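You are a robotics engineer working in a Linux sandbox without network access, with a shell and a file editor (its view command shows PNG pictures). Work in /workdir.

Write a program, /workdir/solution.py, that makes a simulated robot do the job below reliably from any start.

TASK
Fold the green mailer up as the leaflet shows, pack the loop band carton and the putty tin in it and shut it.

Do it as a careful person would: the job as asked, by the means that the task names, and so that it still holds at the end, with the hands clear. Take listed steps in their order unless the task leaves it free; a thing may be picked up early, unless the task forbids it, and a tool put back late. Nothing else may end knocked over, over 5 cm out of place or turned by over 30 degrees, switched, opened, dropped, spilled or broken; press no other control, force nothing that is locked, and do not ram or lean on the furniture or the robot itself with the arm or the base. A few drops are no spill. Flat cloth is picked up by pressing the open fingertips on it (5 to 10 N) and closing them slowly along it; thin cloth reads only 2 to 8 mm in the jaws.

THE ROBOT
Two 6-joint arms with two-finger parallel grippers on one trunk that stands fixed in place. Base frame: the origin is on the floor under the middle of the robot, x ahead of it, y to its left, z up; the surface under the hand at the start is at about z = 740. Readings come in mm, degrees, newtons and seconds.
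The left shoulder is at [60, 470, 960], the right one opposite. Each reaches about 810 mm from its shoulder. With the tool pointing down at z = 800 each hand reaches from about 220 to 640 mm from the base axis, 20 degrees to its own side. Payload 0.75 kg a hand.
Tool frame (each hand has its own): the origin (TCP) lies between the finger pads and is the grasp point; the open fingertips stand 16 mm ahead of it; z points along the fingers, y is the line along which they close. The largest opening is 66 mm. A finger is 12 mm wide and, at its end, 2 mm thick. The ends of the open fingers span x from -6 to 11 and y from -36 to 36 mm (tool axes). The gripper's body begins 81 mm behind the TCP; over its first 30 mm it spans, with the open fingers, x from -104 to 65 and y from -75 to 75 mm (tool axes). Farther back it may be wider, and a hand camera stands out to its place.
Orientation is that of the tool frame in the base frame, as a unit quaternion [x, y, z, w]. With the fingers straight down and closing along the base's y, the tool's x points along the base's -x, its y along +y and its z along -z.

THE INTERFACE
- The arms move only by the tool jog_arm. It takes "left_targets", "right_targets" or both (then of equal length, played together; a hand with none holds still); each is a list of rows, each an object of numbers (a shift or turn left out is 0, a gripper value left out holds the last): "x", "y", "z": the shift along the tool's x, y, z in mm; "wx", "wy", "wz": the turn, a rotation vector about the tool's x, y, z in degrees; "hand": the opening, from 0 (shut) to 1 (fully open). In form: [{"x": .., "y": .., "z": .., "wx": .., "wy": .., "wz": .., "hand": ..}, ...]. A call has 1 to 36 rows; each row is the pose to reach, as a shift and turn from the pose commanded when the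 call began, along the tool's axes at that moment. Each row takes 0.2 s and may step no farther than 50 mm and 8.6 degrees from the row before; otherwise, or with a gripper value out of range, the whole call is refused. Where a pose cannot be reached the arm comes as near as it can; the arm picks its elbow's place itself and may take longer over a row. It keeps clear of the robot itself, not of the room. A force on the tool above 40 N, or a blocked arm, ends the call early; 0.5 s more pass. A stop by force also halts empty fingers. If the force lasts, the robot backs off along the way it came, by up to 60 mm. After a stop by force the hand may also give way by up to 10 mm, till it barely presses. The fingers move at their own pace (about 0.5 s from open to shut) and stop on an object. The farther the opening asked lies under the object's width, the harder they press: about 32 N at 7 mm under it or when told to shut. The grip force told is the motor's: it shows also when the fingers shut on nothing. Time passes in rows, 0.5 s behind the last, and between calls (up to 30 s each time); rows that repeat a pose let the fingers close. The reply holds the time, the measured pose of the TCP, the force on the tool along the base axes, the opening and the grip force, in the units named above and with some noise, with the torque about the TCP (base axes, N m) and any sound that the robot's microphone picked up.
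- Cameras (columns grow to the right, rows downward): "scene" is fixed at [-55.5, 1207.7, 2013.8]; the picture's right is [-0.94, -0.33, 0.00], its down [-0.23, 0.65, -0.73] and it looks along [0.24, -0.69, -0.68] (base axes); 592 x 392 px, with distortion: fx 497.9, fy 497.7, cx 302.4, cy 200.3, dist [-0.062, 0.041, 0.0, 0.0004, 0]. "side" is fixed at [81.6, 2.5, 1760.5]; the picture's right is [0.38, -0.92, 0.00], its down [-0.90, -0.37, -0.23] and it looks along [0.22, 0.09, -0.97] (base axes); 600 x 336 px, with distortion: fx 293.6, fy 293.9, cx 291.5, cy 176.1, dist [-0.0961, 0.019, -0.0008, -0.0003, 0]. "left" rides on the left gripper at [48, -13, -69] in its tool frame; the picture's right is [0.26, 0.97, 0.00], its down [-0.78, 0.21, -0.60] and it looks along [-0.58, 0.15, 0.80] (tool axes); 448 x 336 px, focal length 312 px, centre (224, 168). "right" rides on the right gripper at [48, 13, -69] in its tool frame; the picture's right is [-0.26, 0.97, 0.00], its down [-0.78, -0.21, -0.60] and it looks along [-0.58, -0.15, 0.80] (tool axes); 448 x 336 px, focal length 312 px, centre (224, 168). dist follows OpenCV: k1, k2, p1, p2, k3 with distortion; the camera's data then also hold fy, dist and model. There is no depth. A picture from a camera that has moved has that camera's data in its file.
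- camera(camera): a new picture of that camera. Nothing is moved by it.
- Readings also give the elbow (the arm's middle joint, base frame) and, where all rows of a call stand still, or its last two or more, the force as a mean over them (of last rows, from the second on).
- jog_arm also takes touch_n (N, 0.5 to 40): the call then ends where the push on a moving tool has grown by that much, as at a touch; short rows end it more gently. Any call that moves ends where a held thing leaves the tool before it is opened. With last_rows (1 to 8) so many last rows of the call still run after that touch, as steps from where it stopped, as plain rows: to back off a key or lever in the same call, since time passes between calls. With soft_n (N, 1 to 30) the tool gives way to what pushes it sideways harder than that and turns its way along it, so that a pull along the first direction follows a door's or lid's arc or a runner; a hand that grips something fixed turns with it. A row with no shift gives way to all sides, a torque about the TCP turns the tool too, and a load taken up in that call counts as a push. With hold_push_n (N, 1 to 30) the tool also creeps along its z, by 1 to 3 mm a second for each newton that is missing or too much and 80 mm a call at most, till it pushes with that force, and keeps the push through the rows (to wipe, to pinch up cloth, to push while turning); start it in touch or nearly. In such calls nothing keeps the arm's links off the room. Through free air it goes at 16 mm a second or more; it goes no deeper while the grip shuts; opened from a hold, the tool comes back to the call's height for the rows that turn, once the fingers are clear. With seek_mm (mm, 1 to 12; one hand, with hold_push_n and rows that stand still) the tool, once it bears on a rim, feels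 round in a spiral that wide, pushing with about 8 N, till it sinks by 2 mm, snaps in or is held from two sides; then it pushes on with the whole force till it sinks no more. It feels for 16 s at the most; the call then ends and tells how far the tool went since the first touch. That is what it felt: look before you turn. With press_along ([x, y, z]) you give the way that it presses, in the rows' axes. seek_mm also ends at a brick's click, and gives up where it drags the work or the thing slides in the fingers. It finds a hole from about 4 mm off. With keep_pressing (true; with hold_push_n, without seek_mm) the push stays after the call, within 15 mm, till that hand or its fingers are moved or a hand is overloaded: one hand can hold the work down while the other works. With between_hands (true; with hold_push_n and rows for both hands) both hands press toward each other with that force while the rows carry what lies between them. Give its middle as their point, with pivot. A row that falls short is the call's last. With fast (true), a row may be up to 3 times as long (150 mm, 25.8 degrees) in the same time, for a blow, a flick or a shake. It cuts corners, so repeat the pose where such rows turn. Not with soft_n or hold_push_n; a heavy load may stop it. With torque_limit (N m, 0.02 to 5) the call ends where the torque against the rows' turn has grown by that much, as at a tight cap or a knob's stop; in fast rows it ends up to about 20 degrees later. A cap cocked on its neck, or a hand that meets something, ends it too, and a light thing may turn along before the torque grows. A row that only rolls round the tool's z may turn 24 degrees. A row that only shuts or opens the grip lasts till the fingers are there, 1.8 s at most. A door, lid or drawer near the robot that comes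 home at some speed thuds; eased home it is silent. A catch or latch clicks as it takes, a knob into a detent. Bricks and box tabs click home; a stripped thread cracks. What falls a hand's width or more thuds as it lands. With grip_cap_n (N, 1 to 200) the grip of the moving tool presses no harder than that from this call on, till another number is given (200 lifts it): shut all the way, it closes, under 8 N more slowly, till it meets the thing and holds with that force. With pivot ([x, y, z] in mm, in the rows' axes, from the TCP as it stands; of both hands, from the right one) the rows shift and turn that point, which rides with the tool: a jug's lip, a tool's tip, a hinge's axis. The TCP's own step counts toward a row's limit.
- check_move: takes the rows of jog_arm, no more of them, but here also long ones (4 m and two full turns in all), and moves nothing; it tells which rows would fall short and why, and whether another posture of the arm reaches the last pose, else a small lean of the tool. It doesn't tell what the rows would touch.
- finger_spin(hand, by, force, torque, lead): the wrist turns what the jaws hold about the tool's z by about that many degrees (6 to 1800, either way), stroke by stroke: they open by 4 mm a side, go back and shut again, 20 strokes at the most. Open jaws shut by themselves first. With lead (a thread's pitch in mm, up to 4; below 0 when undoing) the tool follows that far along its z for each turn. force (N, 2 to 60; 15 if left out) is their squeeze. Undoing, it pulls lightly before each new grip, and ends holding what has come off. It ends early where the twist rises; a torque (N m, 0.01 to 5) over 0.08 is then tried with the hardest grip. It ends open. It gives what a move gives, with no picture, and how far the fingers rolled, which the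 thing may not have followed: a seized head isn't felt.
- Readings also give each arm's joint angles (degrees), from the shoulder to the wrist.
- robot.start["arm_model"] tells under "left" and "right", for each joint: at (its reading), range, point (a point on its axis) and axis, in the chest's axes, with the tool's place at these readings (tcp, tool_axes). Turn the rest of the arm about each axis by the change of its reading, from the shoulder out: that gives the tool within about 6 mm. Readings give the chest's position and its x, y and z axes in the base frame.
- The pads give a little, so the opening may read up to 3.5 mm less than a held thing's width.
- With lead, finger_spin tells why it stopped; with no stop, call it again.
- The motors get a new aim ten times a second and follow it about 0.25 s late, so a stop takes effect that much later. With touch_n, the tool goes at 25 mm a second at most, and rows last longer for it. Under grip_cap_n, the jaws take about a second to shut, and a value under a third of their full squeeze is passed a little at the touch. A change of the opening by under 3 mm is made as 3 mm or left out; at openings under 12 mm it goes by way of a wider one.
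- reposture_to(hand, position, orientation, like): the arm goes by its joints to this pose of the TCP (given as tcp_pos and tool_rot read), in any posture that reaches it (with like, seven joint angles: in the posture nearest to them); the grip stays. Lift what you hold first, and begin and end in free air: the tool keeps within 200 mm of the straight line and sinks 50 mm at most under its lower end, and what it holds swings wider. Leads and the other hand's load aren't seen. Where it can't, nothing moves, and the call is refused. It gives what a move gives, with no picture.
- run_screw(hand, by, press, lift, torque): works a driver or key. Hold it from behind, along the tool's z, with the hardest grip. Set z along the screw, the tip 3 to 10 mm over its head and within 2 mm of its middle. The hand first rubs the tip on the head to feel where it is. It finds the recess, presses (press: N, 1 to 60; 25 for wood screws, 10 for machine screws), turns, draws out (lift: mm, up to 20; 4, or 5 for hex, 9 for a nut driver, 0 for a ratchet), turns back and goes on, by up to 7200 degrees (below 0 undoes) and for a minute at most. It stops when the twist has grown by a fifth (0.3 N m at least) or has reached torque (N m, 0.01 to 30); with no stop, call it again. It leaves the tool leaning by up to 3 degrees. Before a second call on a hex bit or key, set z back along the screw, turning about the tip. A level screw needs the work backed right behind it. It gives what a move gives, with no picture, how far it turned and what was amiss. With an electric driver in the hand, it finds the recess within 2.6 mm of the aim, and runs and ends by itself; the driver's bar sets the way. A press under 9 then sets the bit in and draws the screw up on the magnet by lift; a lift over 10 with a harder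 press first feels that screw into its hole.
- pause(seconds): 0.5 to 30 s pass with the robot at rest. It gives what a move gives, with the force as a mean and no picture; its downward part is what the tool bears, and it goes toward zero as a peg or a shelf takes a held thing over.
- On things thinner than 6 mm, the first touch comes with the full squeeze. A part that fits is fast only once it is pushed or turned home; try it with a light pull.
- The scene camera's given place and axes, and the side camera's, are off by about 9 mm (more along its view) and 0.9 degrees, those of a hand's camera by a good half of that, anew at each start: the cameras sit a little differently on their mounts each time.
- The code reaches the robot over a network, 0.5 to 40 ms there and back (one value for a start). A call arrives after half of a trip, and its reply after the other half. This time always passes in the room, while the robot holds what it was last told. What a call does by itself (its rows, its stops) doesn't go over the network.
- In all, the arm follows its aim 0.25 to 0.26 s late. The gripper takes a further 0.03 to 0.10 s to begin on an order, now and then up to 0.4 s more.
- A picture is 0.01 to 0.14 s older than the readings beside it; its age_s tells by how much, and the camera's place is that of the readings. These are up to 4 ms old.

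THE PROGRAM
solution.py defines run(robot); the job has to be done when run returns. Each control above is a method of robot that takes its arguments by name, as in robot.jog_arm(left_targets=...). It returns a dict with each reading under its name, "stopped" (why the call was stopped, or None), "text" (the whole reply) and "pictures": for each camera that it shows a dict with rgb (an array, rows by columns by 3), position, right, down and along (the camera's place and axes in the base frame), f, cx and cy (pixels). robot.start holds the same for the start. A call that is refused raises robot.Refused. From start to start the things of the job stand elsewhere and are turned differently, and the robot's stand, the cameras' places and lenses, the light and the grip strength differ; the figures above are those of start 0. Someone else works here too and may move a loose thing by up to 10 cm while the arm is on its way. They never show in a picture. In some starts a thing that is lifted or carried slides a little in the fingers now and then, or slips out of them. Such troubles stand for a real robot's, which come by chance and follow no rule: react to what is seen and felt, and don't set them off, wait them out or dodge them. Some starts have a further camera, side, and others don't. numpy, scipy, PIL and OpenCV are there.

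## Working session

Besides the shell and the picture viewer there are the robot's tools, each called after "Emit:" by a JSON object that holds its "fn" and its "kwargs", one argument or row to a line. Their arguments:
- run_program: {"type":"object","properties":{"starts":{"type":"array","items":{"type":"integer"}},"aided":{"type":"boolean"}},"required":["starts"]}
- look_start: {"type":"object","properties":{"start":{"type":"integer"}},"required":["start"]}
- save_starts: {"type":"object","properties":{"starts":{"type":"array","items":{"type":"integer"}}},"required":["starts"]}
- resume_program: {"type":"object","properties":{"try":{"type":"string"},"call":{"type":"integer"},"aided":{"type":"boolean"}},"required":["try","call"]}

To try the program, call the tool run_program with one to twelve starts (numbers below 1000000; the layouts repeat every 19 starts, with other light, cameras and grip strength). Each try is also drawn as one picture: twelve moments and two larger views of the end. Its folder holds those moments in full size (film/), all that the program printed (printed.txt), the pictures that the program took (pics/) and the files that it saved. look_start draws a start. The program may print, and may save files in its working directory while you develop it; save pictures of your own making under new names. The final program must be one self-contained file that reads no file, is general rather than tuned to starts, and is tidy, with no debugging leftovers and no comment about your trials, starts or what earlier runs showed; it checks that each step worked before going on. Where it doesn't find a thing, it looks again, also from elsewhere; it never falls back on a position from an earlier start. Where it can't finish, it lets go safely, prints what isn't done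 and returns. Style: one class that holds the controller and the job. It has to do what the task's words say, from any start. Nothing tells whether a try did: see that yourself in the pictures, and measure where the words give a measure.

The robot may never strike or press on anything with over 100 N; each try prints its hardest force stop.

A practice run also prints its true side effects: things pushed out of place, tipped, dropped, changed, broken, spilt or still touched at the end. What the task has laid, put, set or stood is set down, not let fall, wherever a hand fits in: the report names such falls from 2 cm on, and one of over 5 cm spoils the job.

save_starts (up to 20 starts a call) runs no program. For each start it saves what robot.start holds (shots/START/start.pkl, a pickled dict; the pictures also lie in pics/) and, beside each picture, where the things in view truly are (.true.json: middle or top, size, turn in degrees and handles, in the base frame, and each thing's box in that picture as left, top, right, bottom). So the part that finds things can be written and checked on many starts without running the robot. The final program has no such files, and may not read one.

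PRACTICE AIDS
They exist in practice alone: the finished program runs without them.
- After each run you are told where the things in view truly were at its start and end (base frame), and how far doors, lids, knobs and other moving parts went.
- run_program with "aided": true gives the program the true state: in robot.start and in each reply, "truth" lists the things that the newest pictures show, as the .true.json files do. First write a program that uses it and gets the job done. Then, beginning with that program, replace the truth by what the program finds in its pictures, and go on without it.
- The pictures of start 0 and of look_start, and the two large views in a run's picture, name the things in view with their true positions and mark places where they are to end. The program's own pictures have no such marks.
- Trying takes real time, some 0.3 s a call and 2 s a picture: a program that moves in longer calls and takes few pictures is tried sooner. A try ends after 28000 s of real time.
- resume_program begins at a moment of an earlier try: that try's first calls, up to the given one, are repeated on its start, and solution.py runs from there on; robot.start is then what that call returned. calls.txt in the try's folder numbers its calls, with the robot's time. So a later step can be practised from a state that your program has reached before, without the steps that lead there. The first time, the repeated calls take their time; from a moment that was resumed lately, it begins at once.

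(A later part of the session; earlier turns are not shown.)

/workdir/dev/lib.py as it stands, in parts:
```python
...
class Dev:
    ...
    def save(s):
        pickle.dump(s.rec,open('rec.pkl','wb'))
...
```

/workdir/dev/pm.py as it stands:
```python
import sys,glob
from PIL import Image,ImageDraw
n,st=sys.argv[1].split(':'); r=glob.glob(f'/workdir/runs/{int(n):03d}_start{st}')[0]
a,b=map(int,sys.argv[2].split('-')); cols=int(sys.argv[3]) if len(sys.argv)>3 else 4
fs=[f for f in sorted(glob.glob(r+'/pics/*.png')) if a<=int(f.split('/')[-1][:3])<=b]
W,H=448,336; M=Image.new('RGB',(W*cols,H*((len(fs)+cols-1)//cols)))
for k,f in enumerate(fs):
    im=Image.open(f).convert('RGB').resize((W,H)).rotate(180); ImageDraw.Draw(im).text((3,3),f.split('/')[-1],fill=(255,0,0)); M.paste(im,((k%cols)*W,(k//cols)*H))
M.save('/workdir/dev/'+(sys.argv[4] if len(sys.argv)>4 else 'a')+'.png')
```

```bash
cd /workdir && grep -n "anchor" -B12 -A6 src/b_arm.py | sed -n 24,100p; awk '$1>=384' runs/089_start391/log.txt | cut -c1-200
```

```text
164-        stop = 0
165-        if self.reading['stopped'] or 'out of reach' in self.reading['text']:
166-            row = re.search(r'in row (\d+)', self.reading['text'])
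167-            stop = min(int(row[1]) if row else 36, len(rows))
168-        for hand, rows in plan.items():
169-            self.aim[hand], self.drift[hand], self.command[hand] = rows[stop - 1]
170-        if stop:
171-            reason = self.reading['text']
172-            for hand in HANDS:
173:                self.anchor(hand)
174-            self.reading = dict(self.reading, text=reason)
175-        return stop
176-
177-    def swing(self, **goals):
178-        """Takes the hands to their goals through free air."""
179-        self.move(speed=190.0, spin=35.0, rest=1, **{hand: self.free_path(hand, goal) for hand, goal in goals.items()})
386 pushed 56.87,39.09,0 1.14,0.81,1.67 @397,-1,742 y0 t0 BW:91.2 FW:89.5 L:38.4 LLW:87 LWT:90 RBE:89.6 RFE:89.5 RIW:89.6 RLW:87 ROW:89.5 RWT:89.8 TF:61.2
387 pushed 80,40,2 0.78,-1.28,2.60 @397,-1,742 y0 t0 BW:91.1 FW:89.5 L:40.6 LLW:87.4 LWT:90 RBE:89.5 RFE:89.5 RIW:89.6 RLW:87.4 ROW:89.5 RWT:89.8 TF:79.7
388 pushed 100,45,4 0.06,-1.38,1.41 @397,-1,741 y0 t0 BW:90.8 FW:89.5 L:46.8 LLW:87.9 LWT:90 RBE:89.5 RFE:89.5 RIW:89.6 RLW:87.9 ROW:89.5 RWT:89.8 TF:98.6
391 shut l -25,-30,115 e 2.0,-2.7,7.6 F 1,-3,-0 g34 | r -5,-93,68 e 0.7,-1.3,-1.0 F -1,-1,-1 g0  stopped in row 4 (left hand): the held thing left the tool; the commanded pose is now the measured one 
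394 shut l -25,-30,115 e 2.4,-5.4,10.1 F 0,1,-0 g34 | r -5,-93,68 e 0.8,-1.4,-1.0 F 1,0,-1 g0 stopped (left hand): the held thing left the tool; the comma stopped in row 1 (left hand): the held thing 
395 pushed 120,50,4.50 -0.75,-5.08,4.15 @400,-4,741 y0 t0 BW:90.6 FW:89.5 L:51.3 LLW:88.1 LWT:90 RBE:89.5 RFE:89.5 RIW:89.6 RLW:88 ROW:89.5 RWT:89.7 TF:108.3
398 shut l -32,-30,103 e -1.8,-4.1,4.9 F -2,2,-1 g34 | r -5,-93,68 e 0.8,-1.3,-1.0 F 1,0,0 g0  stopped in row 3 (left hand): the held thing left the tool; the commanded pose is now the measured one @4
399 pushed 120,58,3.50 -1.44,-4.46,4.37 @400,-4,741 y0 t0 BW:90.7 FW:89.5 L:59.2 LLW:88.3 LWT:90 RBE:89.5 RFE:89.5 RIW:89.6 RLW:88.3 ROW:89.5 RWT:89.8 TF:106.4
400 pushed 114,66,2.50 2.47,-3.72,4.17 @400,-4,741 y0 t0 BW:90.7 FW:89.5 L:66.1 LLW:88.4 LWT:90 RBE:89.5 RFE:89.5 RIW:89.6 RLW:88.4 ROW:89.5 RWT:89.8 TF:108.9
401 pushed 110,72,2.50 3.33,-2.62,3.20 @400,-4,741 y0 t0 BW:90.8 FW:89.5 L:71.6 LLW:88.6 LWT:90 RBE:89.5 RFE:89.5 RIW:89.5 RLW:88.6 ROW:89.6 RWT:89.8 TF:104.2
402 opened @400,-4,741 y0 t0 BW:90.8 FW:89 L:72 LLW:88.6 LWT:89.9 RBE:89.5 RFE:89.5 RIW:89.5 RLW:88.5 ROW:89.5 RWT:89.9 TF:101.6
403 shut @400,-4,741 y0 t0 BW:91.2 FW:89.1 L:91 LFE:89.5 LLW:89 RBE:89.6 RFE:89.5 RIW:89.2 RLW:87.9 ROW:89.6 RWT:91.2 TF:88.6
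409 LOC 405,-4,-0 d 0.9,0.7,-0.5 sh 0.90 L=89(91) TF=89(88)
409 SNAP shut
410 SNAP end
```

```bash
cd /workdir && python3 dev/pm.py 90:396 345-385 5 a; python3 -c "
from PIL import Image
im=Image.open('dev/a.png'); im.resize((im.width*3//4,im.height*3//4)).save('dev/a.png')"; sed -n 300,322p runs/090_start396/calls.txt | awk '{printf "%s:%s ",$1,$4}'
```

```text
300:jog_arm 301:camera 302:jog_arm 303:jog_arm 304:camera 305:jog_arm 306:camera 307:jog_arm 308:jog_arm 309:jog_arm 310:jog_arm 311:jog_arm 312:jog_arm 313:jog_arm 314:jog_arm 315:reposture_to 316:reposture_to 317:jog_arm 318:jog_arm 319:jog_arm 320:jog_arm 321:jog_arm 322:camera 
```

View /workdir/dev/a.png

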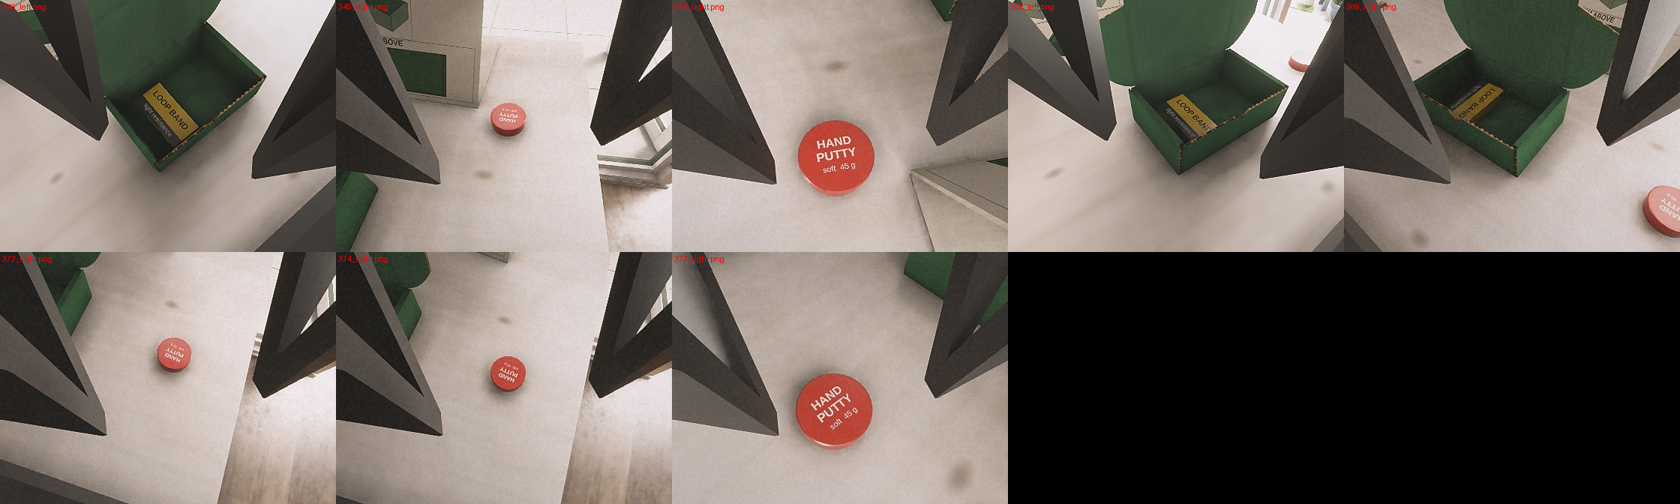

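Emit:
{"fn": "run_program", "kwargs": {
  "starts": [403,404,405,406,407,409,410,411,412,414,417,427]
}}

```text
start 403: the program ran to its end; ended at 844 s after 390 calls; force stops 0; side effects: none; picture: runs/091_start403/film.png
truly, at the start (base frame, mm): green mailer middle [273.0, 41.0, 741.0], turned -88.0 degrees; loop band carton middle [268.0, 416.0, 749.0], turned 51.0 degrees; green mailer inside top [277.0, 41.0, 743.0], turned -88.0 degrees; putty tin middle [453.0, -277.0, 749.0], turned -178.0 degrees; green mailer right back ear middle [369.0, -78.0, 741.0], turned to 0.0 degrees (shut 90.0, open 0.0); green mailer right outer wall middle [278.0, -89.0, 741.0], turned to 0.0 degrees (shut 90.0, open 0.0); green mailer right wall top middle [279.0, -124.0, 741.0], turned to 0.0 degrees (shut 90.0, open 0.0); green mailer left back ear middle [360.0, 166.0, 741.0], turned to 0.0 degrees (shut 90.0, open 0.0); green mailer right inner wall middle [280.0, -158.0, 741.0], turned to 0.0 degrees (shut 90.0, open 0.0); green mailer left lid wing middle [454.0, 158.0, 741.0], turned to 0.0 degrees (shut 90.0, open 0.0); green mailer left wall top middle [267.0, 206.0, 741.0], turned to 0.0 degrees (shut 90.0, open 0.0); green mailer left outer wall middle [268.0, 171.0, 741.0], turned to 0.0 degrees (shut 90.0, open 0.0); green mailer left inner wall middle [266.0, 240.0, 741.0], turned to 0.0 degrees (shut 90.0, open 0.0); green mailer right lid wing middle [462.0, -63.0, 741.0], turned to 0.0 degrees (shut 90.0, open 0.0); green mailer right front ear middle [186.0, -85.0, 741.0], turned to -0.0 degrees (shut 90.0, open 0.0); green mailer back wall middle [366.0, 44.0, 741.0], turned to -0.0 degrees (shut 90.0, open 0.0)
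truly, at the end (base frame, mm): green mailer middle [398.0, -14.0, 741.0], turned -90.0 degrees; loop band carton middle [399.0, 21.0, 752.0], turned -180.0 degrees; green mailer inside top [402.0, -14.0, 743.0], turned -90.0 degrees; putty tin middle [390.0, -50.0, 752.0], turned -179.0 degrees; thumb nut middle [400.0, 475.0, 747.0], turned 180.0 degrees; thumb nut middle [460.0, 475.0, 747.0], turned 180.0 degrees; thumb nut middle [400.0, 535.0, 747.0], turned 180.0 degrees; thumb nut middle [460.0, 535.0, 747.0], turned 180.0 degrees; cover rail middle [430.0, 604.0, 744.0], turned 0.0 degrees; green mailer right wall top middle [397.0, -110.0, 804.0], turned to 90.5 degrees (shut 90.0, open 0.0); green mailer right front ear middle [363.0, -109.0, 772.0], turned to 89.5 degrees (shut 90.0, open 0.0); green mailer right outer wall middle [397.0, -113.0, 773.0], turned to 89.6 degrees (shut 90.0, open 0.0); cover rail middle [430.0, 660.0, 744.0], turned 0.0 degrees; green mailer left wall top middle [398.0, 81.0, 805.0], turned to 89.9 degrees (shut 90.0, open 0.0); green mailer right inner wall middle [397.0, -106.0, 773.0], turned to 89.7 degrees (shut 90.0, open 0.0); green mailer right lid wing middle [398.0, -102.0, 779.0], turned to 88.2 degrees (shut 90.0, open 0.0)
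truly, parts that move: green mailer right back ear turns from 90 (shut) to 0 (open) degrees: 0 at the start, -63 to 147.1 on the way, 89.6 at the end; green mailer right outer wall turns from 90 (shut) to 0 (open) degrees: 0 at the start, -0.1 to 90.4 on the way, 89.6 at the end; green mailer right wall top turns from 90 (shut) to 0 (open) degrees: 0 at the start, 0 to 98.1 on the way, 90.5 at the end; green mailer left back ear turns from 90 (shut) to 0 (open) degrees: 0 at the start, -63 to 142.1 on the way, 89.6 at the end; green mailer right inner wall turns from 90 (shut) to 0 (open) degrees: 0 at the start, 0 to 111.3 on the way, 89.7 at the end; green mailer left lid wing turns from 90 (shut) to 0 (open) degrees: 0 at the start, -29.2 to 93.2 on the way, 89 at the end; green mailer left wall top turns from 90 (shut) to 0 (open) degrees: 0 at the start, 0 to 98.3 on the way, 89.9 at the end; green mailer left outer wall turns from 90 (shut) to 0 (open) degrees: 0 at the start, 0 to 90.4 on the way, 89.6 at the end
The mailer is folded, packed and shut.

start 404: the program ran to its end; ended at 870 s after 412 calls; force stops 0; side effects: none; picture: runs/091_start404/film.png
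truly, at the start (base frame, mm): green mailer middle [324.0, 42.0, 741.0], turned -124.0 degrees; loop band carton middle [378.0, 310.0, 749.0], turned 173.0 degrees; green mailer inside top [328.0, 40.0, 743.0], turned -124.0 degrees; putty tin middle [369.0, -231.0, 749.0], turned 46.0 degrees; green mailer right back ear middle [333.0, -111.0, 741.0], turned to 0.0 degrees (shut 90.0, open 0.0); green mailer right lid wing middle [418.0, -153.0, 741.0], turned to 0.0 degrees (shut 90.0, open 0.0); green mailer right outer wall middle [253.0, -66.0, 741.0], turned to 0.0 degrees (shut 90.0, open 0.0); green mailer right wall top middle [233.0, -96.0, 741.0], turned to 0.0 degrees (shut 90.0, open 0.0); green mailer left front ear middle [316.0, 195.0, 741.0], turned to -0.0 degrees (shut 90.0, open 0.0); green mailer back wall middle [402.0, -10.0, 741.0], turned to -0.0 degrees (shut 90.0, open 0.0); green mailer right inner wall middle [215.0, -124.0, 741.0], turned to 0.0 degrees (shut 90.0, open 0.0); green mailer left wall top middle [416.0, 179.0, 741.0], turned to 0.0 degrees (shut 90.0, open 0.0); green mailer left outer wall middle [396.0, 150.0, 741.0], turned to 0.0 degrees (shut 90.0, open 0.0); green mailer left inner wall middle [434.0, 208.0, 741.0], turned to 0.0 degrees (shut 90.0, open 0.0); green mailer lid middle [478.0, -60.0, 741.0], turned to -0.0 degrees (shut 90.0, open 0.0); green mailer right front ear middle [180.0, -10.0, 741.0], turned to -0.0 degrees (shut 90.0, open 0.0)
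truly, at the end (base frame, mm): green mailer middle [413.0, -4.0, 741.0], turned -90.0 degrees; loop band carton middle [415.0, 32.0, 752.0], turned 0.0 degrees; green mailer inside top [417.0, -4.0, 743.0], turned -90.0 degrees; putty tin middle [403.0, -39.0, 752.0], turned 15.0 degrees; thumb nut middle [450.0, 475.0, 747.0], turned -180.0 degrees; thumb nut middle [510.0, 475.0, 747.0], turned -180.0 degrees; cover rail middle [480.0, 604.0, 744.0], turned 0.0 degrees; green mailer right wall top middle [413.0, -99.0, 805.0], turned to 89.2 degrees (shut 90.0, open 0.0); green mailer left wall top middle [414.0, 91.0, 804.0], turned to 93.4 degrees (shut 90.0, open 0.0); green mailer right front ear middle [378.0, -99.0, 772.0], turned to 89.5 degrees (shut 90.0, open 0.0); green mailer right outer wall middle [413.0, -102.0, 773.0], turned to 89.6 degrees (shut 90.0, open 0.0); green mailer right inner wall middle [413.0, -95.0, 774.0], turned to 90.3 degrees (shut 90.0, open 0.0); green mailer right lid wing middle [413.0, -91.0, 779.0], turned to 88.9 degrees (shut 90.0, open 0.0); cover rail middle [480.0, 660.0, 744.0], turned 0.0 degrees; green mailer right back ear middle [446.0, -99.0, 771.0], turned to 89.6 degrees (shut 90.0, open 0.0); green mailer left front ear middle [379.0, 91.0, 772.0], turned to 89.5 degrees (shut 90.0, open 0.0)
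truly, parts that move: green mailer right back ear turns from 90 (shut) to 0 (open) degrees: 0 at the start, -65.5 to 147.8 on the way, 89.6 at the end; green mailer right lid wing turns from 90 (shut) to 0 (open) degrees: 0 at the start, -0.1 to 93.7 on the way, 88.9 at the end; green mailer right outer wall turns from 90 (shut) to 0 (open) degrees: 0 at the start, -0.1 to 90.4 on the way, 89.6 at the end; green mailer right wall top turns from 90 (shut) to 0 (open) degrees: 0 at the start, 0 to 93.7 on the way, 89.2 at the end; green mailer left front ear turns from 90 (shut) to 0 (open) degrees: -0 at the start, -64 to 142.2 on the way, 89.5 at the end; green mailer back wall turns from 90 (shut) to 0 (open) degrees: -0 at the start, -0 to 158.3 on the way, 91 at the end; green mailer right inner wall turns from 90 (shut) to 0 (open) degrees: 0 at the start, 0 to 111.4 on the way, 90.3 at the end; green mailer left wall top turns from 90 (shut) to 0 (open) degrees: 0 at the start, 0 to 98.4 on the way, 93.4 at the end
The mailer is folded, packed and shut.

start 405: the program ran to its end; ended at 863 s after 398 calls; force stops 0; side effects: none; picture: runs/091_start405/film.png
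truly, at the start (base frame, mm): green mailer middle [314.0, 20.0, 741.0], turned -114.0 degrees; loop band carton middle [304.0, 412.0, 749.0], turned 12.0 degrees; green mailer inside top [317.0, 18.0, 743.0], turned -114.0 degrees; putty tin middle [384.0, -285.0, 749.0], turned -138.0 degrees; green mailer right back ear middle [347.0, -130.0, 741.0], turned to 0.0 degrees (shut 90.0, open 0.0); green mailer right outer wall middle [260.0, -99.0, 741.0], turned to 0.0 degrees (shut 90.0, open 0.0); green mailer right wall top middle [246.0, -131.0, 741.0], turned to 0.0 degrees (shut 90.0, open 0.0); green mailer back wall middle [399.0, -19.0, 741.0], turned to -0.0 degrees (shut 90.0, open 0.0); green mailer right lid wing middle [437.0, -157.0, 741.0], turned to 0.0 degrees (shut 90.0, open 0.0); green mailer right inner wall middle [232.0, -162.0, 741.0], turned to 0.0 degrees (shut 90.0, open 0.0); green mailer lid middle [482.0, -56.0, 741.0], turned to -0.0 degrees (shut 90.0, open 0.0); green mailer right front ear middle [180.0, -54.0, 741.0], turned to -0.0 degrees (shut 90.0, open 0.0); green mailer front wall middle [229.0, 58.0, 741.0], turned to 0.0 degrees (shut 90.0, open 0.0); green mailer left front ear middle [280.0, 169.0, 741.0], turned to -0.0 degrees (shut 90.0, open 0.0); green mailer left outer wall middle [367.0, 138.0, 741.0], turned to 0.0 degrees (shut 90.0, open 0.0); green mailer left wall top middle [381.0, 170.0, 741.0], turned to 0.0 degrees (shut 90.0, open 0.0)
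truly, at the end (base frame, mm): green mailer middle [406.0, -8.0, 741.0], turned -92.0 degrees; loop band carton middle [410.0, 31.0, 752.0], turned 178.0 degrees; green mailer inside top [410.0, -8.0, 743.0], turned -92.0 degrees; putty tin middle [394.0, -43.0, 752.0], turned -141.0 degrees; thumb nut middle [400.0, 475.0, 747.0], turned 180.0 degrees; thumb nut middle [460.0, 475.0, 747.0], turned 180.0 degrees; thumb nut middle [400.0, 535.0, 747.0], turned 180.0 degrees; thumb nut middle [460.0, 535.0, 747.0], turned 180.0 degrees; cover rail middle [430.0, 604.0, 744.0], turned 0.0 degrees; green mailer right wall top middle [402.0, -103.0, 805.0], turned to 90.4 degrees (shut 90.0, open 0.0); cover rail middle [430.0, 660.0, 744.0], turned 0.0 degrees; green mailer right outer wall middle [402.0, -107.0, 773.0], turned to 89.6 degrees (shut 90.0, open 0.0); green mailer right front ear middle [368.0, -102.0, 772.0], turned to 89.5 degrees (shut 90.0, open 0.0); green mailer right inner wall middle [402.0, -100.0, 773.0], turned to 89.0 degrees (shut 90.0, open 0.0); green mailer right lid wing middle [403.0, -96.0, 779.0], turned to 89.0 degrees (shut 90.0, open 0.0); green mailer left wall top middle [409.0, 87.0, 804.0], turned to 91.7 degrees (shut 90.0, open 0.0)
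truly, parts that move: green mailer right back ear turns from 90 (shut) to 0 (open) degrees: 0 at the start, -66.3 to 149.4 on the way, 89.5 at the end; green mailer right outer wall turns from 90 (shut) to 0 (open) degrees: 0 at the start, -0.1 to 90.4 on the way, 89.6 at the end; green mailer right wall top turns from 90 (shut) to 0 (open) degrees: 0 at the start, 0 to 98.3 on the way, 90.4 at the end; green mailer back wall turns from 90 (shut) to 0 (open) degrees: -0 at the start, -0 to 158.5 on the way, 90.7 at the end; green mailer right lid wing turns from 90 (shut) to 0 (open) degrees: 0 at the start, -0.5 to 94.1 on the way, 89 at the end; green mailer right inner wall turns from 90 (shut) to 0 (open) degrees: 0 at the start, 0 to 109.1 on the way, 89 at the end; green mailer lid turns from 90 (shut) to 0 (open) degrees: -0 at the start, -3.9 to 91.5 on the way, 91.5 at the end; green mailer right front ear turns from 90 (shut) to 0 (open) degrees: -0 at the start, -68.5 to 141.4 on the way, 89.5 at the end
The mailer is folded, packed and shut.

start 406: the program ran to its end; ended at 850 s after 397 calls; force stops 0; side effects: none; picture: runs/091_start406/film.png
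truly, at the start (base frame, mm): green mailer middle [256.0, 30.0, 741.0], turned -66.0 degrees; loop band carton middle [317.0, 348.0, 749.0], turned 154.0 degrees; green mailer inside top [260.0, 32.0, 743.0], turned -66.0 degrees; putty tin middle [349.0, -255.0, 749.0], turned 149.0 degrees; green mailer left lid wing middle [380.0, 207.0, 741.0], turned to 0.0 degrees (shut 90.0, open 0.0); green mailer left back ear middle [289.0, 179.0, 741.0], turned to 0.0 degrees (shut 90.0, open 0.0); green mailer lid middle [424.0, 106.0, 741.0], turned to -0.0 degrees (shut 90.0, open 0.0); green mailer back wall middle [341.0, 68.0, 741.0], turned to -0.0 degrees (shut 90.0, open 0.0); green mailer left outer wall middle [203.0, 148.0, 741.0], turned to 0.0 degrees (shut 90.0, open 0.0); green mailer tuck flap middle [504.0, 142.0, 741.0], turned to -0.0 degrees (shut 90.0, open 0.0); green mailer left wall top middle [188.0, 180.0, 741.0], turned to 0.0 degrees (shut 90.0, open 0.0); green mailer left inner wall middle [174.0, 211.0, 741.0], turned to 0.0 degrees (shut 90.0, open 0.0); green mailer right outer wall middle [310.0, -89.0, 741.0], turned to 0.0 degrees (shut 90.0, open 0.0); thumb nut middle [400.0, 425.0, 747.0], turned -180.0 degrees; green mailer right wall top middle [324.0, -120.0, 741.0], turned to 0.0 degrees (shut 90.0, open 0.0); green mailer right front ear middle [223.0, -119.0, 741.0], turned to -0.0 degrees (shut 90.0, open 0.0)
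truly, at the end (base frame, mm): green mailer middle [395.0, -5.0, 741.0], turned -91.0 degrees; loop band carton middle [396.0, 31.0, 752.0], turned -1.0 degrees; green mailer inside top [399.0, -5.0, 743.0], turned -91.0 degrees; putty tin middle [384.0, -39.0, 752.0], turned 147.0 degrees; thumb nut middle [400.0, 425.0, 747.0], turned -180.0 degrees; thumb nut middle [460.0, 425.0, 747.0], turned -180.0 degrees; thumb nut middle [460.0, 485.0, 747.0], turned -180.0 degrees; cover rail middle [430.0, 554.0, 744.0], turned 0.0 degrees; cover rail middle [430.0, 610.0, 744.0], turned 0.0 degrees; green mailer right wall top middle [392.0, -100.0, 805.0], turned to 90.2 degrees (shut 90.0, open 0.0); green mailer left wall top middle [397.0, 90.0, 804.0], turned to 93.4 degrees (shut 90.0, open 0.0); green mailer right outer wall middle [392.0, -103.0, 773.0], turned to 89.6 degrees (shut 90.0, open 0.0); green mailer right front ear middle [358.0, -99.0, 772.0], turned to 89.5 degrees (shut 90.0, open 0.0); green mailer left outer wall middle [397.0, 94.0, 773.0], turned to 89.6 degrees (shut 90.0, open 0.0); green mailer right inner wall middle [392.0, -96.0, 773.0], turned to 89.7 degrees (shut 90.0, open 0.0); green mailer right lid wing middle [393.0, -92.0, 779.0], turned to 88.5 degrees (shut 90.0, open 0.0)
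truly, parts that move: green mailer left lid wing turns from 90 (shut) to 0 (open) degrees: 0 at the start, -28.2 to 94.3 on the way, 89 at the end; green mailer left back ear turns from 90 (shut) to 0 (open) degrees: 0 at the start, -59 to 146 on the way, 89.6 at the end; green mailer lid turns from 90 (shut) to 0 (open) degrees: -0 at the start, -1.2 to 91.3 on the way, 91.3 at the end; green mailer back wall turns from 90 (shut) to 0 (open) degrees: -0 at the start, -0 to 156.3 on the way, 90.9 at the end; green mailer left outer wall turns from 90 (shut) to 0 (open) degrees: 0 at the start, -0.1 to 90.4 on the way, 89.6 at the end; green mailer tuck flap turns from 90 (shut) to 0 (open) degrees: -0 at the start, -0 to 120.8 on the way, 88.3 at the end; green mailer left wall top turns from 90 (shut) to 0 (open) degrees: 0 at the start, -0.1 to 98.2 on the way, 93.4 at the end; green mailer left inner wall turns from 90 (shut) to 0 (open) degrees: 0 at the start, -0.1 to 109.9 on the way, 85.9 at the end
The mailer is folded, packed and shut.

start 407: the program ran to its end; ended at 827 s after 387 calls; force stops 0; side effects: none; picture: runs/091_start407/film.png
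truly, at the start (base frame, mm): green mailer middle [327.0, 32.0, 741.0], turned -64.0 degrees; loop band carton middle [442.0, 305.0, 749.0], turned 152.0 degrees; green mailer inside top [330.0, 34.0, 743.0], turned -64.0 degrees; putty tin middle [386.0, -280.0, 749.0], turned 50.0 degrees; green mailer left back ear middle [355.0, 182.0, 741.0], turned to 0.0 degrees (shut 90.0, open 0.0); green mailer left outer wall middle [270.0, 149.0, 741.0], turned to 0.0 degrees (shut 90.0, open 0.0); green mailer left wall top middle [254.0, 181.0, 741.0], turned to 0.0 degrees (shut 90.0, open 0.0); green mailer right front ear middle [298.0, -118.0, 741.0], turned to -0.0 degrees (shut 90.0, open 0.0); green mailer left inner wall middle [239.0, 211.0, 741.0], turned to 0.0 degrees (shut 90.0, open 0.0); green mailer right wall top middle [399.0, -116.0, 741.0], turned to 0.0 degrees (shut 90.0, open 0.0); green mailer right outer wall middle [383.0, -85.0, 741.0], turned to 0.0 degrees (shut 90.0, open 0.0); green mailer right inner wall middle [414.0, -147.0, 741.0], turned to 0.0 degrees (shut 90.0, open 0.0); green mailer left lid wing middle [445.0, 213.0, 741.0], turned to 0.0 degrees (shut 90.0, open 0.0); green mailer back wall middle [410.0, 73.0, 741.0], turned to -0.0 degrees (shut 90.0, open 0.0); green mailer left front ear middle [191.0, 102.0, 741.0], turned to -0.0 degrees (shut 90.0, open 0.0); green mailer front wall middle [243.0, -8.0, 741.0], turned to 0.0 degrees (shut 90.0, open 0.0)
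truly, at the end (base frame, mm): green mailer middle [415.0, -7.0, 741.0], turned -90.0 degrees; loop band carton middle [417.0, 31.0, 752.0], turned -1.0 degrees; green mailer inside top [419.0, -7.0, 743.0], turned -90.0 degrees; putty tin middle [407.0, -41.0, 752.0], turned 79.0 degrees; thumb nut middle [450.0, 425.0, 747.0], turned 180.0 degrees; thumb nut middle [450.0, 485.0, 747.0], turned 180.0 degrees; thumb nut middle [510.0, 425.0, 747.0], turned 180.0 degrees; thumb nut middle [510.0, 485.0, 747.0], turned 180.0 degrees; cover rail middle [480.0, 554.0, 744.0], turned 0.0 degrees; cover rail middle [480.0, 610.0, 744.0], turned 0.0 degrees; green mailer right wall top middle [415.0, -102.0, 804.0], turned to 90.8 degrees (shut 90.0, open 0.0); green mailer left wall top middle [416.0, 89.0, 805.0], turned to 90.1 degrees (shut 90.0, open 0.0); green mailer right front ear middle [380.0, -101.0, 772.0], turned to 89.5 degrees (shut 90.0, open 0.0); green mailer right outer wall middle [415.0, -105.0, 773.0], turned to 89.6 degrees (shut 90.0, open 0.0); green mailer right inner wall middle [415.0, -98.0, 773.0], turned to 88.6 degrees (shut 90.0, open 0.0); green mailer right lid wing middle [415.0, -94.0, 779.0], turned to 88.9 degrees (shut 90.0, open 0.0)
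truly, parts that move: green mailer left back ear turns from 90 (shut) to 0 (open) degrees: 0 at the start, -66.8 to 145.1 on the way, 89.6 at the end; green mailer left outer wall turns from 90 (shut) to 0 (open) degrees: 0 at the start, -0.1 to 90.4 on the way, 89.6 at the end; green mailer left wall top turns from 90 (shut) to 0 (open) degrees: 0 at the start, -0.1 to 98.5 on the way, 90.1 at the end; green mailer right front ear turns from 90 (shut) to 0 (open) degrees: -0 at the start, -72.2 to 140.7 on the way, 89.5 at the end; green mailer left inner wall turns from 90 (shut) to 0 (open) degrees: 0 at the start, -0.1 to 110.2 on the way, 89.2 at the end; green mailer right wall top turns from 90 (shut) to 0 (open) degrees: 0 at the start, 0 to 98.3 on the way, 90.8 at the end; green mailer right outer wall turns from 90 (shut) to 0 (open) degrees: 0 at the start, -0.1 to 90.4 on the way, 89.6 at the end; green mailer right inner wall turns from 90 (shut) to 0 (open) degrees: 0 at the start, 0 to 111.3 on the way, 88.6 at the end
The mailer is folded, packed and shut.

start 409: the program ran to its end; ended at 815 s after 370 calls; force stops 0; side effects: none; picture: runs/091_start409/film.png
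truly, at the start (base frame, mm): green mailer middle [308.0, -12.0, 741.0], turned -76.0 degrees; loop band carton middle [435.0, 308.0, 749.0], turned 94.0 degrees; green mailer inside top [312.0, -12.0, 743.0], turned -76.0 degrees; putty tin middle [603.0, -268.0, 749.0], turned 78.0 degrees; green mailer right wall top middle [347.0, -173.0, 741.0], turned to 0.0 degrees (shut 90.0, open 0.0); green mailer right inner wall middle [356.0, -206.0, 741.0], turned to 0.0 degrees (shut 90.0, open 0.0); green mailer right outer wall middle [339.0, -139.0, 741.0], turned to 0.0 degrees (shut 90.0, open 0.0); green mailer right back ear middle [426.0, -109.0, 741.0], turned to 0.0 degrees (shut 90.0, open 0.0); green mailer right front ear middle [248.0, -153.0, 741.0], turned to -0.0 degrees (shut 90.0, open 0.0); green mailer left back ear middle [368.0, 128.0, 741.0], turned to 0.0 degrees (shut 90.0, open 0.0); green mailer left outer wall middle [277.0, 114.0, 741.0], turned to 0.0 degrees (shut 90.0, open 0.0); green mailer left wall top middle [269.0, 148.0, 741.0], turned to 0.0 degrees (shut 90.0, open 0.0); green mailer left inner wall middle [261.0, 181.0, 741.0], turned to 0.0 degrees (shut 90.0, open 0.0); green mailer right lid wing middle [514.0, -76.0, 741.0], turned to 0.0 degrees (shut 90.0, open 0.0); green mailer back wall middle [399.0, 10.0, 741.0], turned to -0.0 degrees (shut 90.0, open 0.0); green mailer left lid wing middle [462.0, 139.0, 741.0], turned to 0.0 degrees (shut 90.0, open 0.0)
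truly, at the end (base frame, mm): green mailer middle [403.0, -3.0, 741.0], turned -91.0 degrees; loop band carton middle [404.0, 34.0, 752.0], turned -1.0 degrees; green mailer inside top [407.0, -3.0, 743.0], turned -91.0 degrees; putty tin middle [390.0, -36.0, 752.0], turned 106.0 degrees; thumb nut middle [450.0, 425.0, 747.0], turned 180.0 degrees; thumb nut middle [450.0, 485.0, 747.0], turned 180.0 degrees; thumb nut middle [510.0, 425.0, 747.0], turned 180.0 degrees; thumb nut middle [510.0, 485.0, 747.0], turned 180.0 degrees; cover rail middle [480.0, 554.0, 744.0], turned 0.0 degrees; cover rail middle [480.0, 610.0, 744.0], turned 0.0 degrees; green mailer right wall top middle [401.0, -98.0, 805.0], turned to 90.0 degrees (shut 90.0, open 0.0); green mailer left wall top middle [405.0, 92.0, 804.0], turned to 92.3 degrees (shut 90.0, open 0.0); green mailer right outer wall middle [401.0, -102.0, 773.0], turned to 89.6 degrees (shut 90.0, open 0.0); green mailer right front ear middle [366.0, -97.0, 772.0], turned to 89.5 degrees (shut 90.0, open 0.0); green mailer right inner wall middle [401.0, -95.0, 773.0], turned to 89.4 degrees (shut 90.0, open 0.0); green mailer right lid wing middle [401.0, -91.0, 779.0], turned to 88.9 degrees (shut 90.0, open 0.0)
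truly, parts that move: green mailer right wall top turns from 90 (shut) to 0 (open) degrees: 0 at the start, 0 to 98.4 on the way, 90 at the end; green mailer right inner wall turns from 90 (shut) to 0 (open) degrees: 0 at the start, 0 to 111.1 on the way, 89.4 at the end; green mailer right outer wall turns from 90 (shut) to 0 (open) degrees: 0 at the start, -0.1 to 90.4 on the way, 89.6 at the end; green mailer right back ear turns from 90 (shut) to 0 (open) degrees: 0 at the start, -66.2 to 148.9 on the way, 89.6 at the end; green mailer right front ear turns from 90 (shut) to 0 (open) degrees: -0 at the start, -64.8 to 140 on the way, 89.5 at the end; green mailer left back ear turns from 90 (shut) to 0 (open) degrees: 0 at the start, -66.2 to 144.9 on the way, 89.6 at the end; green mailer left outer wall turns from 90 (shut) to 0 (open) degrees: 0 at the start, -0.2 to 90.4 on the way, 89.6 at the end; green mailer left wall top turns from 90 (shut) to 0 (open) degrees: 0 at the start, -0.1 to 98.4 on the way, 92.3 at the end
The mailer is folded, packed and shut.

start 410: the program ran to its end; ended at 876 s after 418 calls; force stops 0; side effects: none; picture: runs/091_start410/film.png
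truly, at the start (base frame, mm): green mailer middle [296.0, -4.0, 741.0], turned -88.0 degrees; loop band carton middle [330.0, 305.0, 749.0], turned 8.0 degrees; green mailer inside top [300.0, -4.0, 743.0], turned -88.0 degrees; putty tin middle [463.0, -272.0, 749.0], turned -71.0 degrees; green mailer left outer wall middle [290.0, 126.0, 741.0], turned to 0.0 degrees (shut 90.0, open 0.0); green mailer left back ear middle [382.0, 122.0, 741.0], turned to 0.0 degrees (shut 90.0, open 0.0); green mailer left wall top middle [289.0, 161.0, 741.0], turned to 0.0 degrees (shut 90.0, open 0.0); green mailer left inner wall middle [287.0, 195.0, 741.0], turned to 0.0 degrees (shut 90.0, open 0.0); green mailer left front ear middle [199.0, 115.0, 741.0], turned to -0.0 degrees (shut 90.0, open 0.0); green mailer back wall middle [389.0, 0.0, 741.0], turned to -0.0 degrees (shut 90.0, open 0.0); green mailer left lid wing middle [476.0, 114.0, 741.0], turned to 0.0 degrees (shut 90.0, open 0.0); green mailer right back ear middle [393.0, -122.0, 741.0], turned to 0.0 degrees (shut 90.0, open 0.0); green mailer right inner wall middle [304.0, -203.0, 741.0], turned to 0.0 degrees (shut 90.0, open 0.0); green mailer right wall top middle [303.0, -168.0, 741.0], turned to 0.0 degrees (shut 90.0, open 0.0); green mailer right outer wall middle [301.0, -134.0, 741.0], turned to 0.0 degrees (shut 90.0, open 0.0); green mailer front wall middle [203.0, -8.0, 741.0], turned to 0.0 degrees (shut 90.0, open 0.0)
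truly, at the end (base frame, mm): green mailer middle [401.0, -8.0, 741.0], turned -89.0 degrees; loop band carton middle [403.0, 28.0, 752.0], turned -180.0 degrees; green mailer inside top [405.0, -8.0, 743.0], turned -89.0 degrees; putty tin middle [391.0, -43.0, 752.0], turned -71.0 degrees; thumb nut middle [400.0, 375.0, 747.0], turned 180.0 degrees; thumb nut middle [400.0, 435.0, 747.0], turned 180.0 degrees; thumb nut middle [460.0, 375.0, 747.0], turned 180.0 degrees; thumb nut middle [460.0, 435.0, 747.0], turned 180.0 degrees; cover rail middle [430.0, 504.0, 744.0], turned 0.0 degrees; cover rail middle [430.0, 560.0, 744.0], turned 0.0 degrees; green mailer right wall top middle [402.0, -103.0, 804.0], turned to 90.8 degrees (shut 90.0, open 0.0); green mailer right front ear middle [367.0, -104.0, 772.0], turned to 89.5 degrees (shut 90.0, open 0.0); green mailer right outer wall middle [402.0, -107.0, 773.0], turned to 89.6 degrees (shut 90.0, open 0.0); green mailer left wall top middle [400.0, 87.0, 804.0], turned to 93.5 degrees (shut 90.0, open 0.0); green mailer right inner wall middle [402.0, -100.0, 773.0], turned to 89.0 degrees (shut 90.0, open 0.0); green mailer right lid wing middle [402.0, -96.0, 779.0], turned to 88.6 degrees (shut 90.0, open 0.0)
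truly, parts that move: green mailer left outer wall turns from 90 (shut) to 0 (open) degrees: 0 at the start, -0.1 to 90.4 on the way, 89.6 at the end; green mailer left back ear turns from 90 (shut) to 0 (open) degrees: 0 at the start, -68.6 to 143.9 on the way, 89.6 at the end; green mailer left wall top turns from 90 (shut) to 0 (open) degrees: 0 at the start, -0.1 to 98.4 on the way, 93.5 at the end; green mailer left inner wall turns from 90 (shut) to 0 (open) degrees: 0 at the start, 0 to 108.1 on the way, 85.8 at the end; green mailer left front ear turns from 90 (shut) to 0 (open) degrees: -0 at the start, -64.2 to 143.2 on the way, 89.5 at the end; green mailer back wall turns from 90 (shut) to 0 (open) degrees: -0 at the start, -0.1 to 159.2 on the way, 91.2 at the end; green mailer left lid wing turns from 90 (shut) to 0 (open) degrees: 0 at the start, -29.3 to 93.1 on the way, 89 at the end; green mailer right back ear turns from 90 (shut) to 0 (open) degrees: 0 at the start, -68.6 to 147.6 on the way, 89.6 at the end
The mailer is folded, packed and shut.

start 411: the program ran to its end; ended at 898 s after 420 calls; force stops 0; side effects: none; picture: runs/091_start411/film.png
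truly, at the start (base frame, mm): green mailer middle [305.0, -42.0, 741.0], turned -105.0 degrees; loop band carton middle [244.0, 296.0, 749.0], turned -20.0 degrees; green mailer inside top [309.0, -43.0, 743.0], turned -105.0 degrees; putty tin middle [368.0, -322.0, 749.0], turned -139.0 degrees; green mailer right back ear middle [362.0, -184.0, 741.0], turned to 0.0 degrees (shut 90.0, open 0.0); green mailer right wall top middle [262.0, -201.0, 741.0], turned to 0.0 degrees (shut 90.0, open 0.0); green mailer right inner wall middle [253.0, -234.0, 741.0], turned to 0.0 degrees (shut 90.0, open 0.0); green mailer right outer wall middle [271.0, -168.0, 741.0], turned to 0.0 degrees (shut 90.0, open 0.0); green mailer right lid wing middle [455.0, -197.0, 741.0], turned to 0.0 degrees (shut 90.0, open 0.0); green mailer left outer wall middle [339.0, 83.0, 741.0], turned to 0.0 degrees (shut 90.0, open 0.0); green mailer left wall top middle [348.0, 117.0, 741.0], turned to 0.0 degrees (shut 90.0, open 0.0); green mailer left inner wall middle [357.0, 150.0, 741.0], turned to 0.0 degrees (shut 90.0, open 0.0); green mailer back wall middle [395.0, -66.0, 741.0], turned to -0.0 degrees (shut 90.0, open 0.0); green mailer left front ear middle [249.0, 100.0, 741.0], turned to -0.0 degrees (shut 90.0, open 0.0); green mailer left back ear middle [426.0, 52.0, 741.0], turned to 0.0 degrees (shut 90.0, open 0.0); green mailer right front ear middle [185.0, -136.0, 741.0], turned to -0.0 degrees (shut 90.0, open 0.0)
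truly, at the end (base frame, mm): green mailer middle [404.0, -5.0, 741.0], turned -91.0 degrees; loop band carton middle [407.0, 31.0, 752.0], turned 179.0 degrees; green mailer inside top [408.0, -6.0, 743.0], turned -91.0 degrees; putty tin middle [393.0, -40.0, 752.0], turned -111.0 degrees; thumb nut middle [400.0, 425.0, 747.0], turned 180.0 degrees; thumb nut middle [400.0, 485.0, 747.0], turned 180.0 degrees; thumb nut middle [460.0, 425.0, 747.0], turned 180.0 degrees; thumb nut middle [460.0, 485.0, 747.0], turned 180.0 degrees; cover rail middle [430.0, 554.0, 744.0], turned 0.0 degrees; cover rail middle [430.0, 610.0, 744.0], turned 0.0 degrees; green mailer right wall top middle [402.0, -101.0, 805.0], turned to 89.3 degrees (shut 90.0, open 0.0); green mailer left wall top middle [406.0, 90.0, 804.0], turned to 93.0 degrees (shut 90.0, open 0.0); green mailer right outer wall middle [402.0, -104.0, 773.0], turned to 89.6 degrees (shut 90.0, open 0.0); green mailer right front ear middle [367.0, -100.0, 772.0], turned to 89.5 degrees (shut 90.0, open 0.0); green mailer right inner wall middle [402.0, -97.0, 774.0], turned to 90.3 degrees (shut 90.0, open 0.0); green mailer right lid wing middle [402.0, -93.0, 779.0], turned to 88.7 degrees (shut 90.0, open 0.0)
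truly, parts that move: green mailer right back ear turns from 90 (shut) to 0 (open) degrees: 0 at the start, -66.2 to 147.6 on the way, 89.6 at the end; green mailer right wall top turns from 90 (shut) to 0 (open) degrees: 0 at the start, 0 to 98.4 on the way, 89.3 at the end; green mailer right inner wall turns from 90 (shut) to 0 (open) degrees: 0 at the start, 0 to 111.4 on the way, 90.3 at the end; green mailer right outer wall turns from 90 (shut) to 0 (open) degrees: 0 at the start, -0.1 to 90.4 on the way, 89.6 at the end; green mailer right lid wing turns from 90 (shut) to 0 (open) degrees: 0 at the start, 0 to 93.7 on the way, 88.7 at the end; green mailer left outer wall turns from 90 (shut) to 0 (open) degrees: 0 at the start, -0.1 to 90.4 on the way, 89.6 at the end; green mailer left wall top turns from 90 (shut) to 0 (open) degrees: 0 at the start, 0 to 98.2 on the way, 93 at the end; green mailer left inner wall turns from 90 (shut) to 0 (open) degrees: 0 at the start, 0 to 110.2 on the way, 86.4 at the end
The mailer is folded, packed and shut.

start 412: the program ran to its end; ended at 865 s after 401 calls; force stops 0; side effects: none; picture: runs/091_start412/film.png
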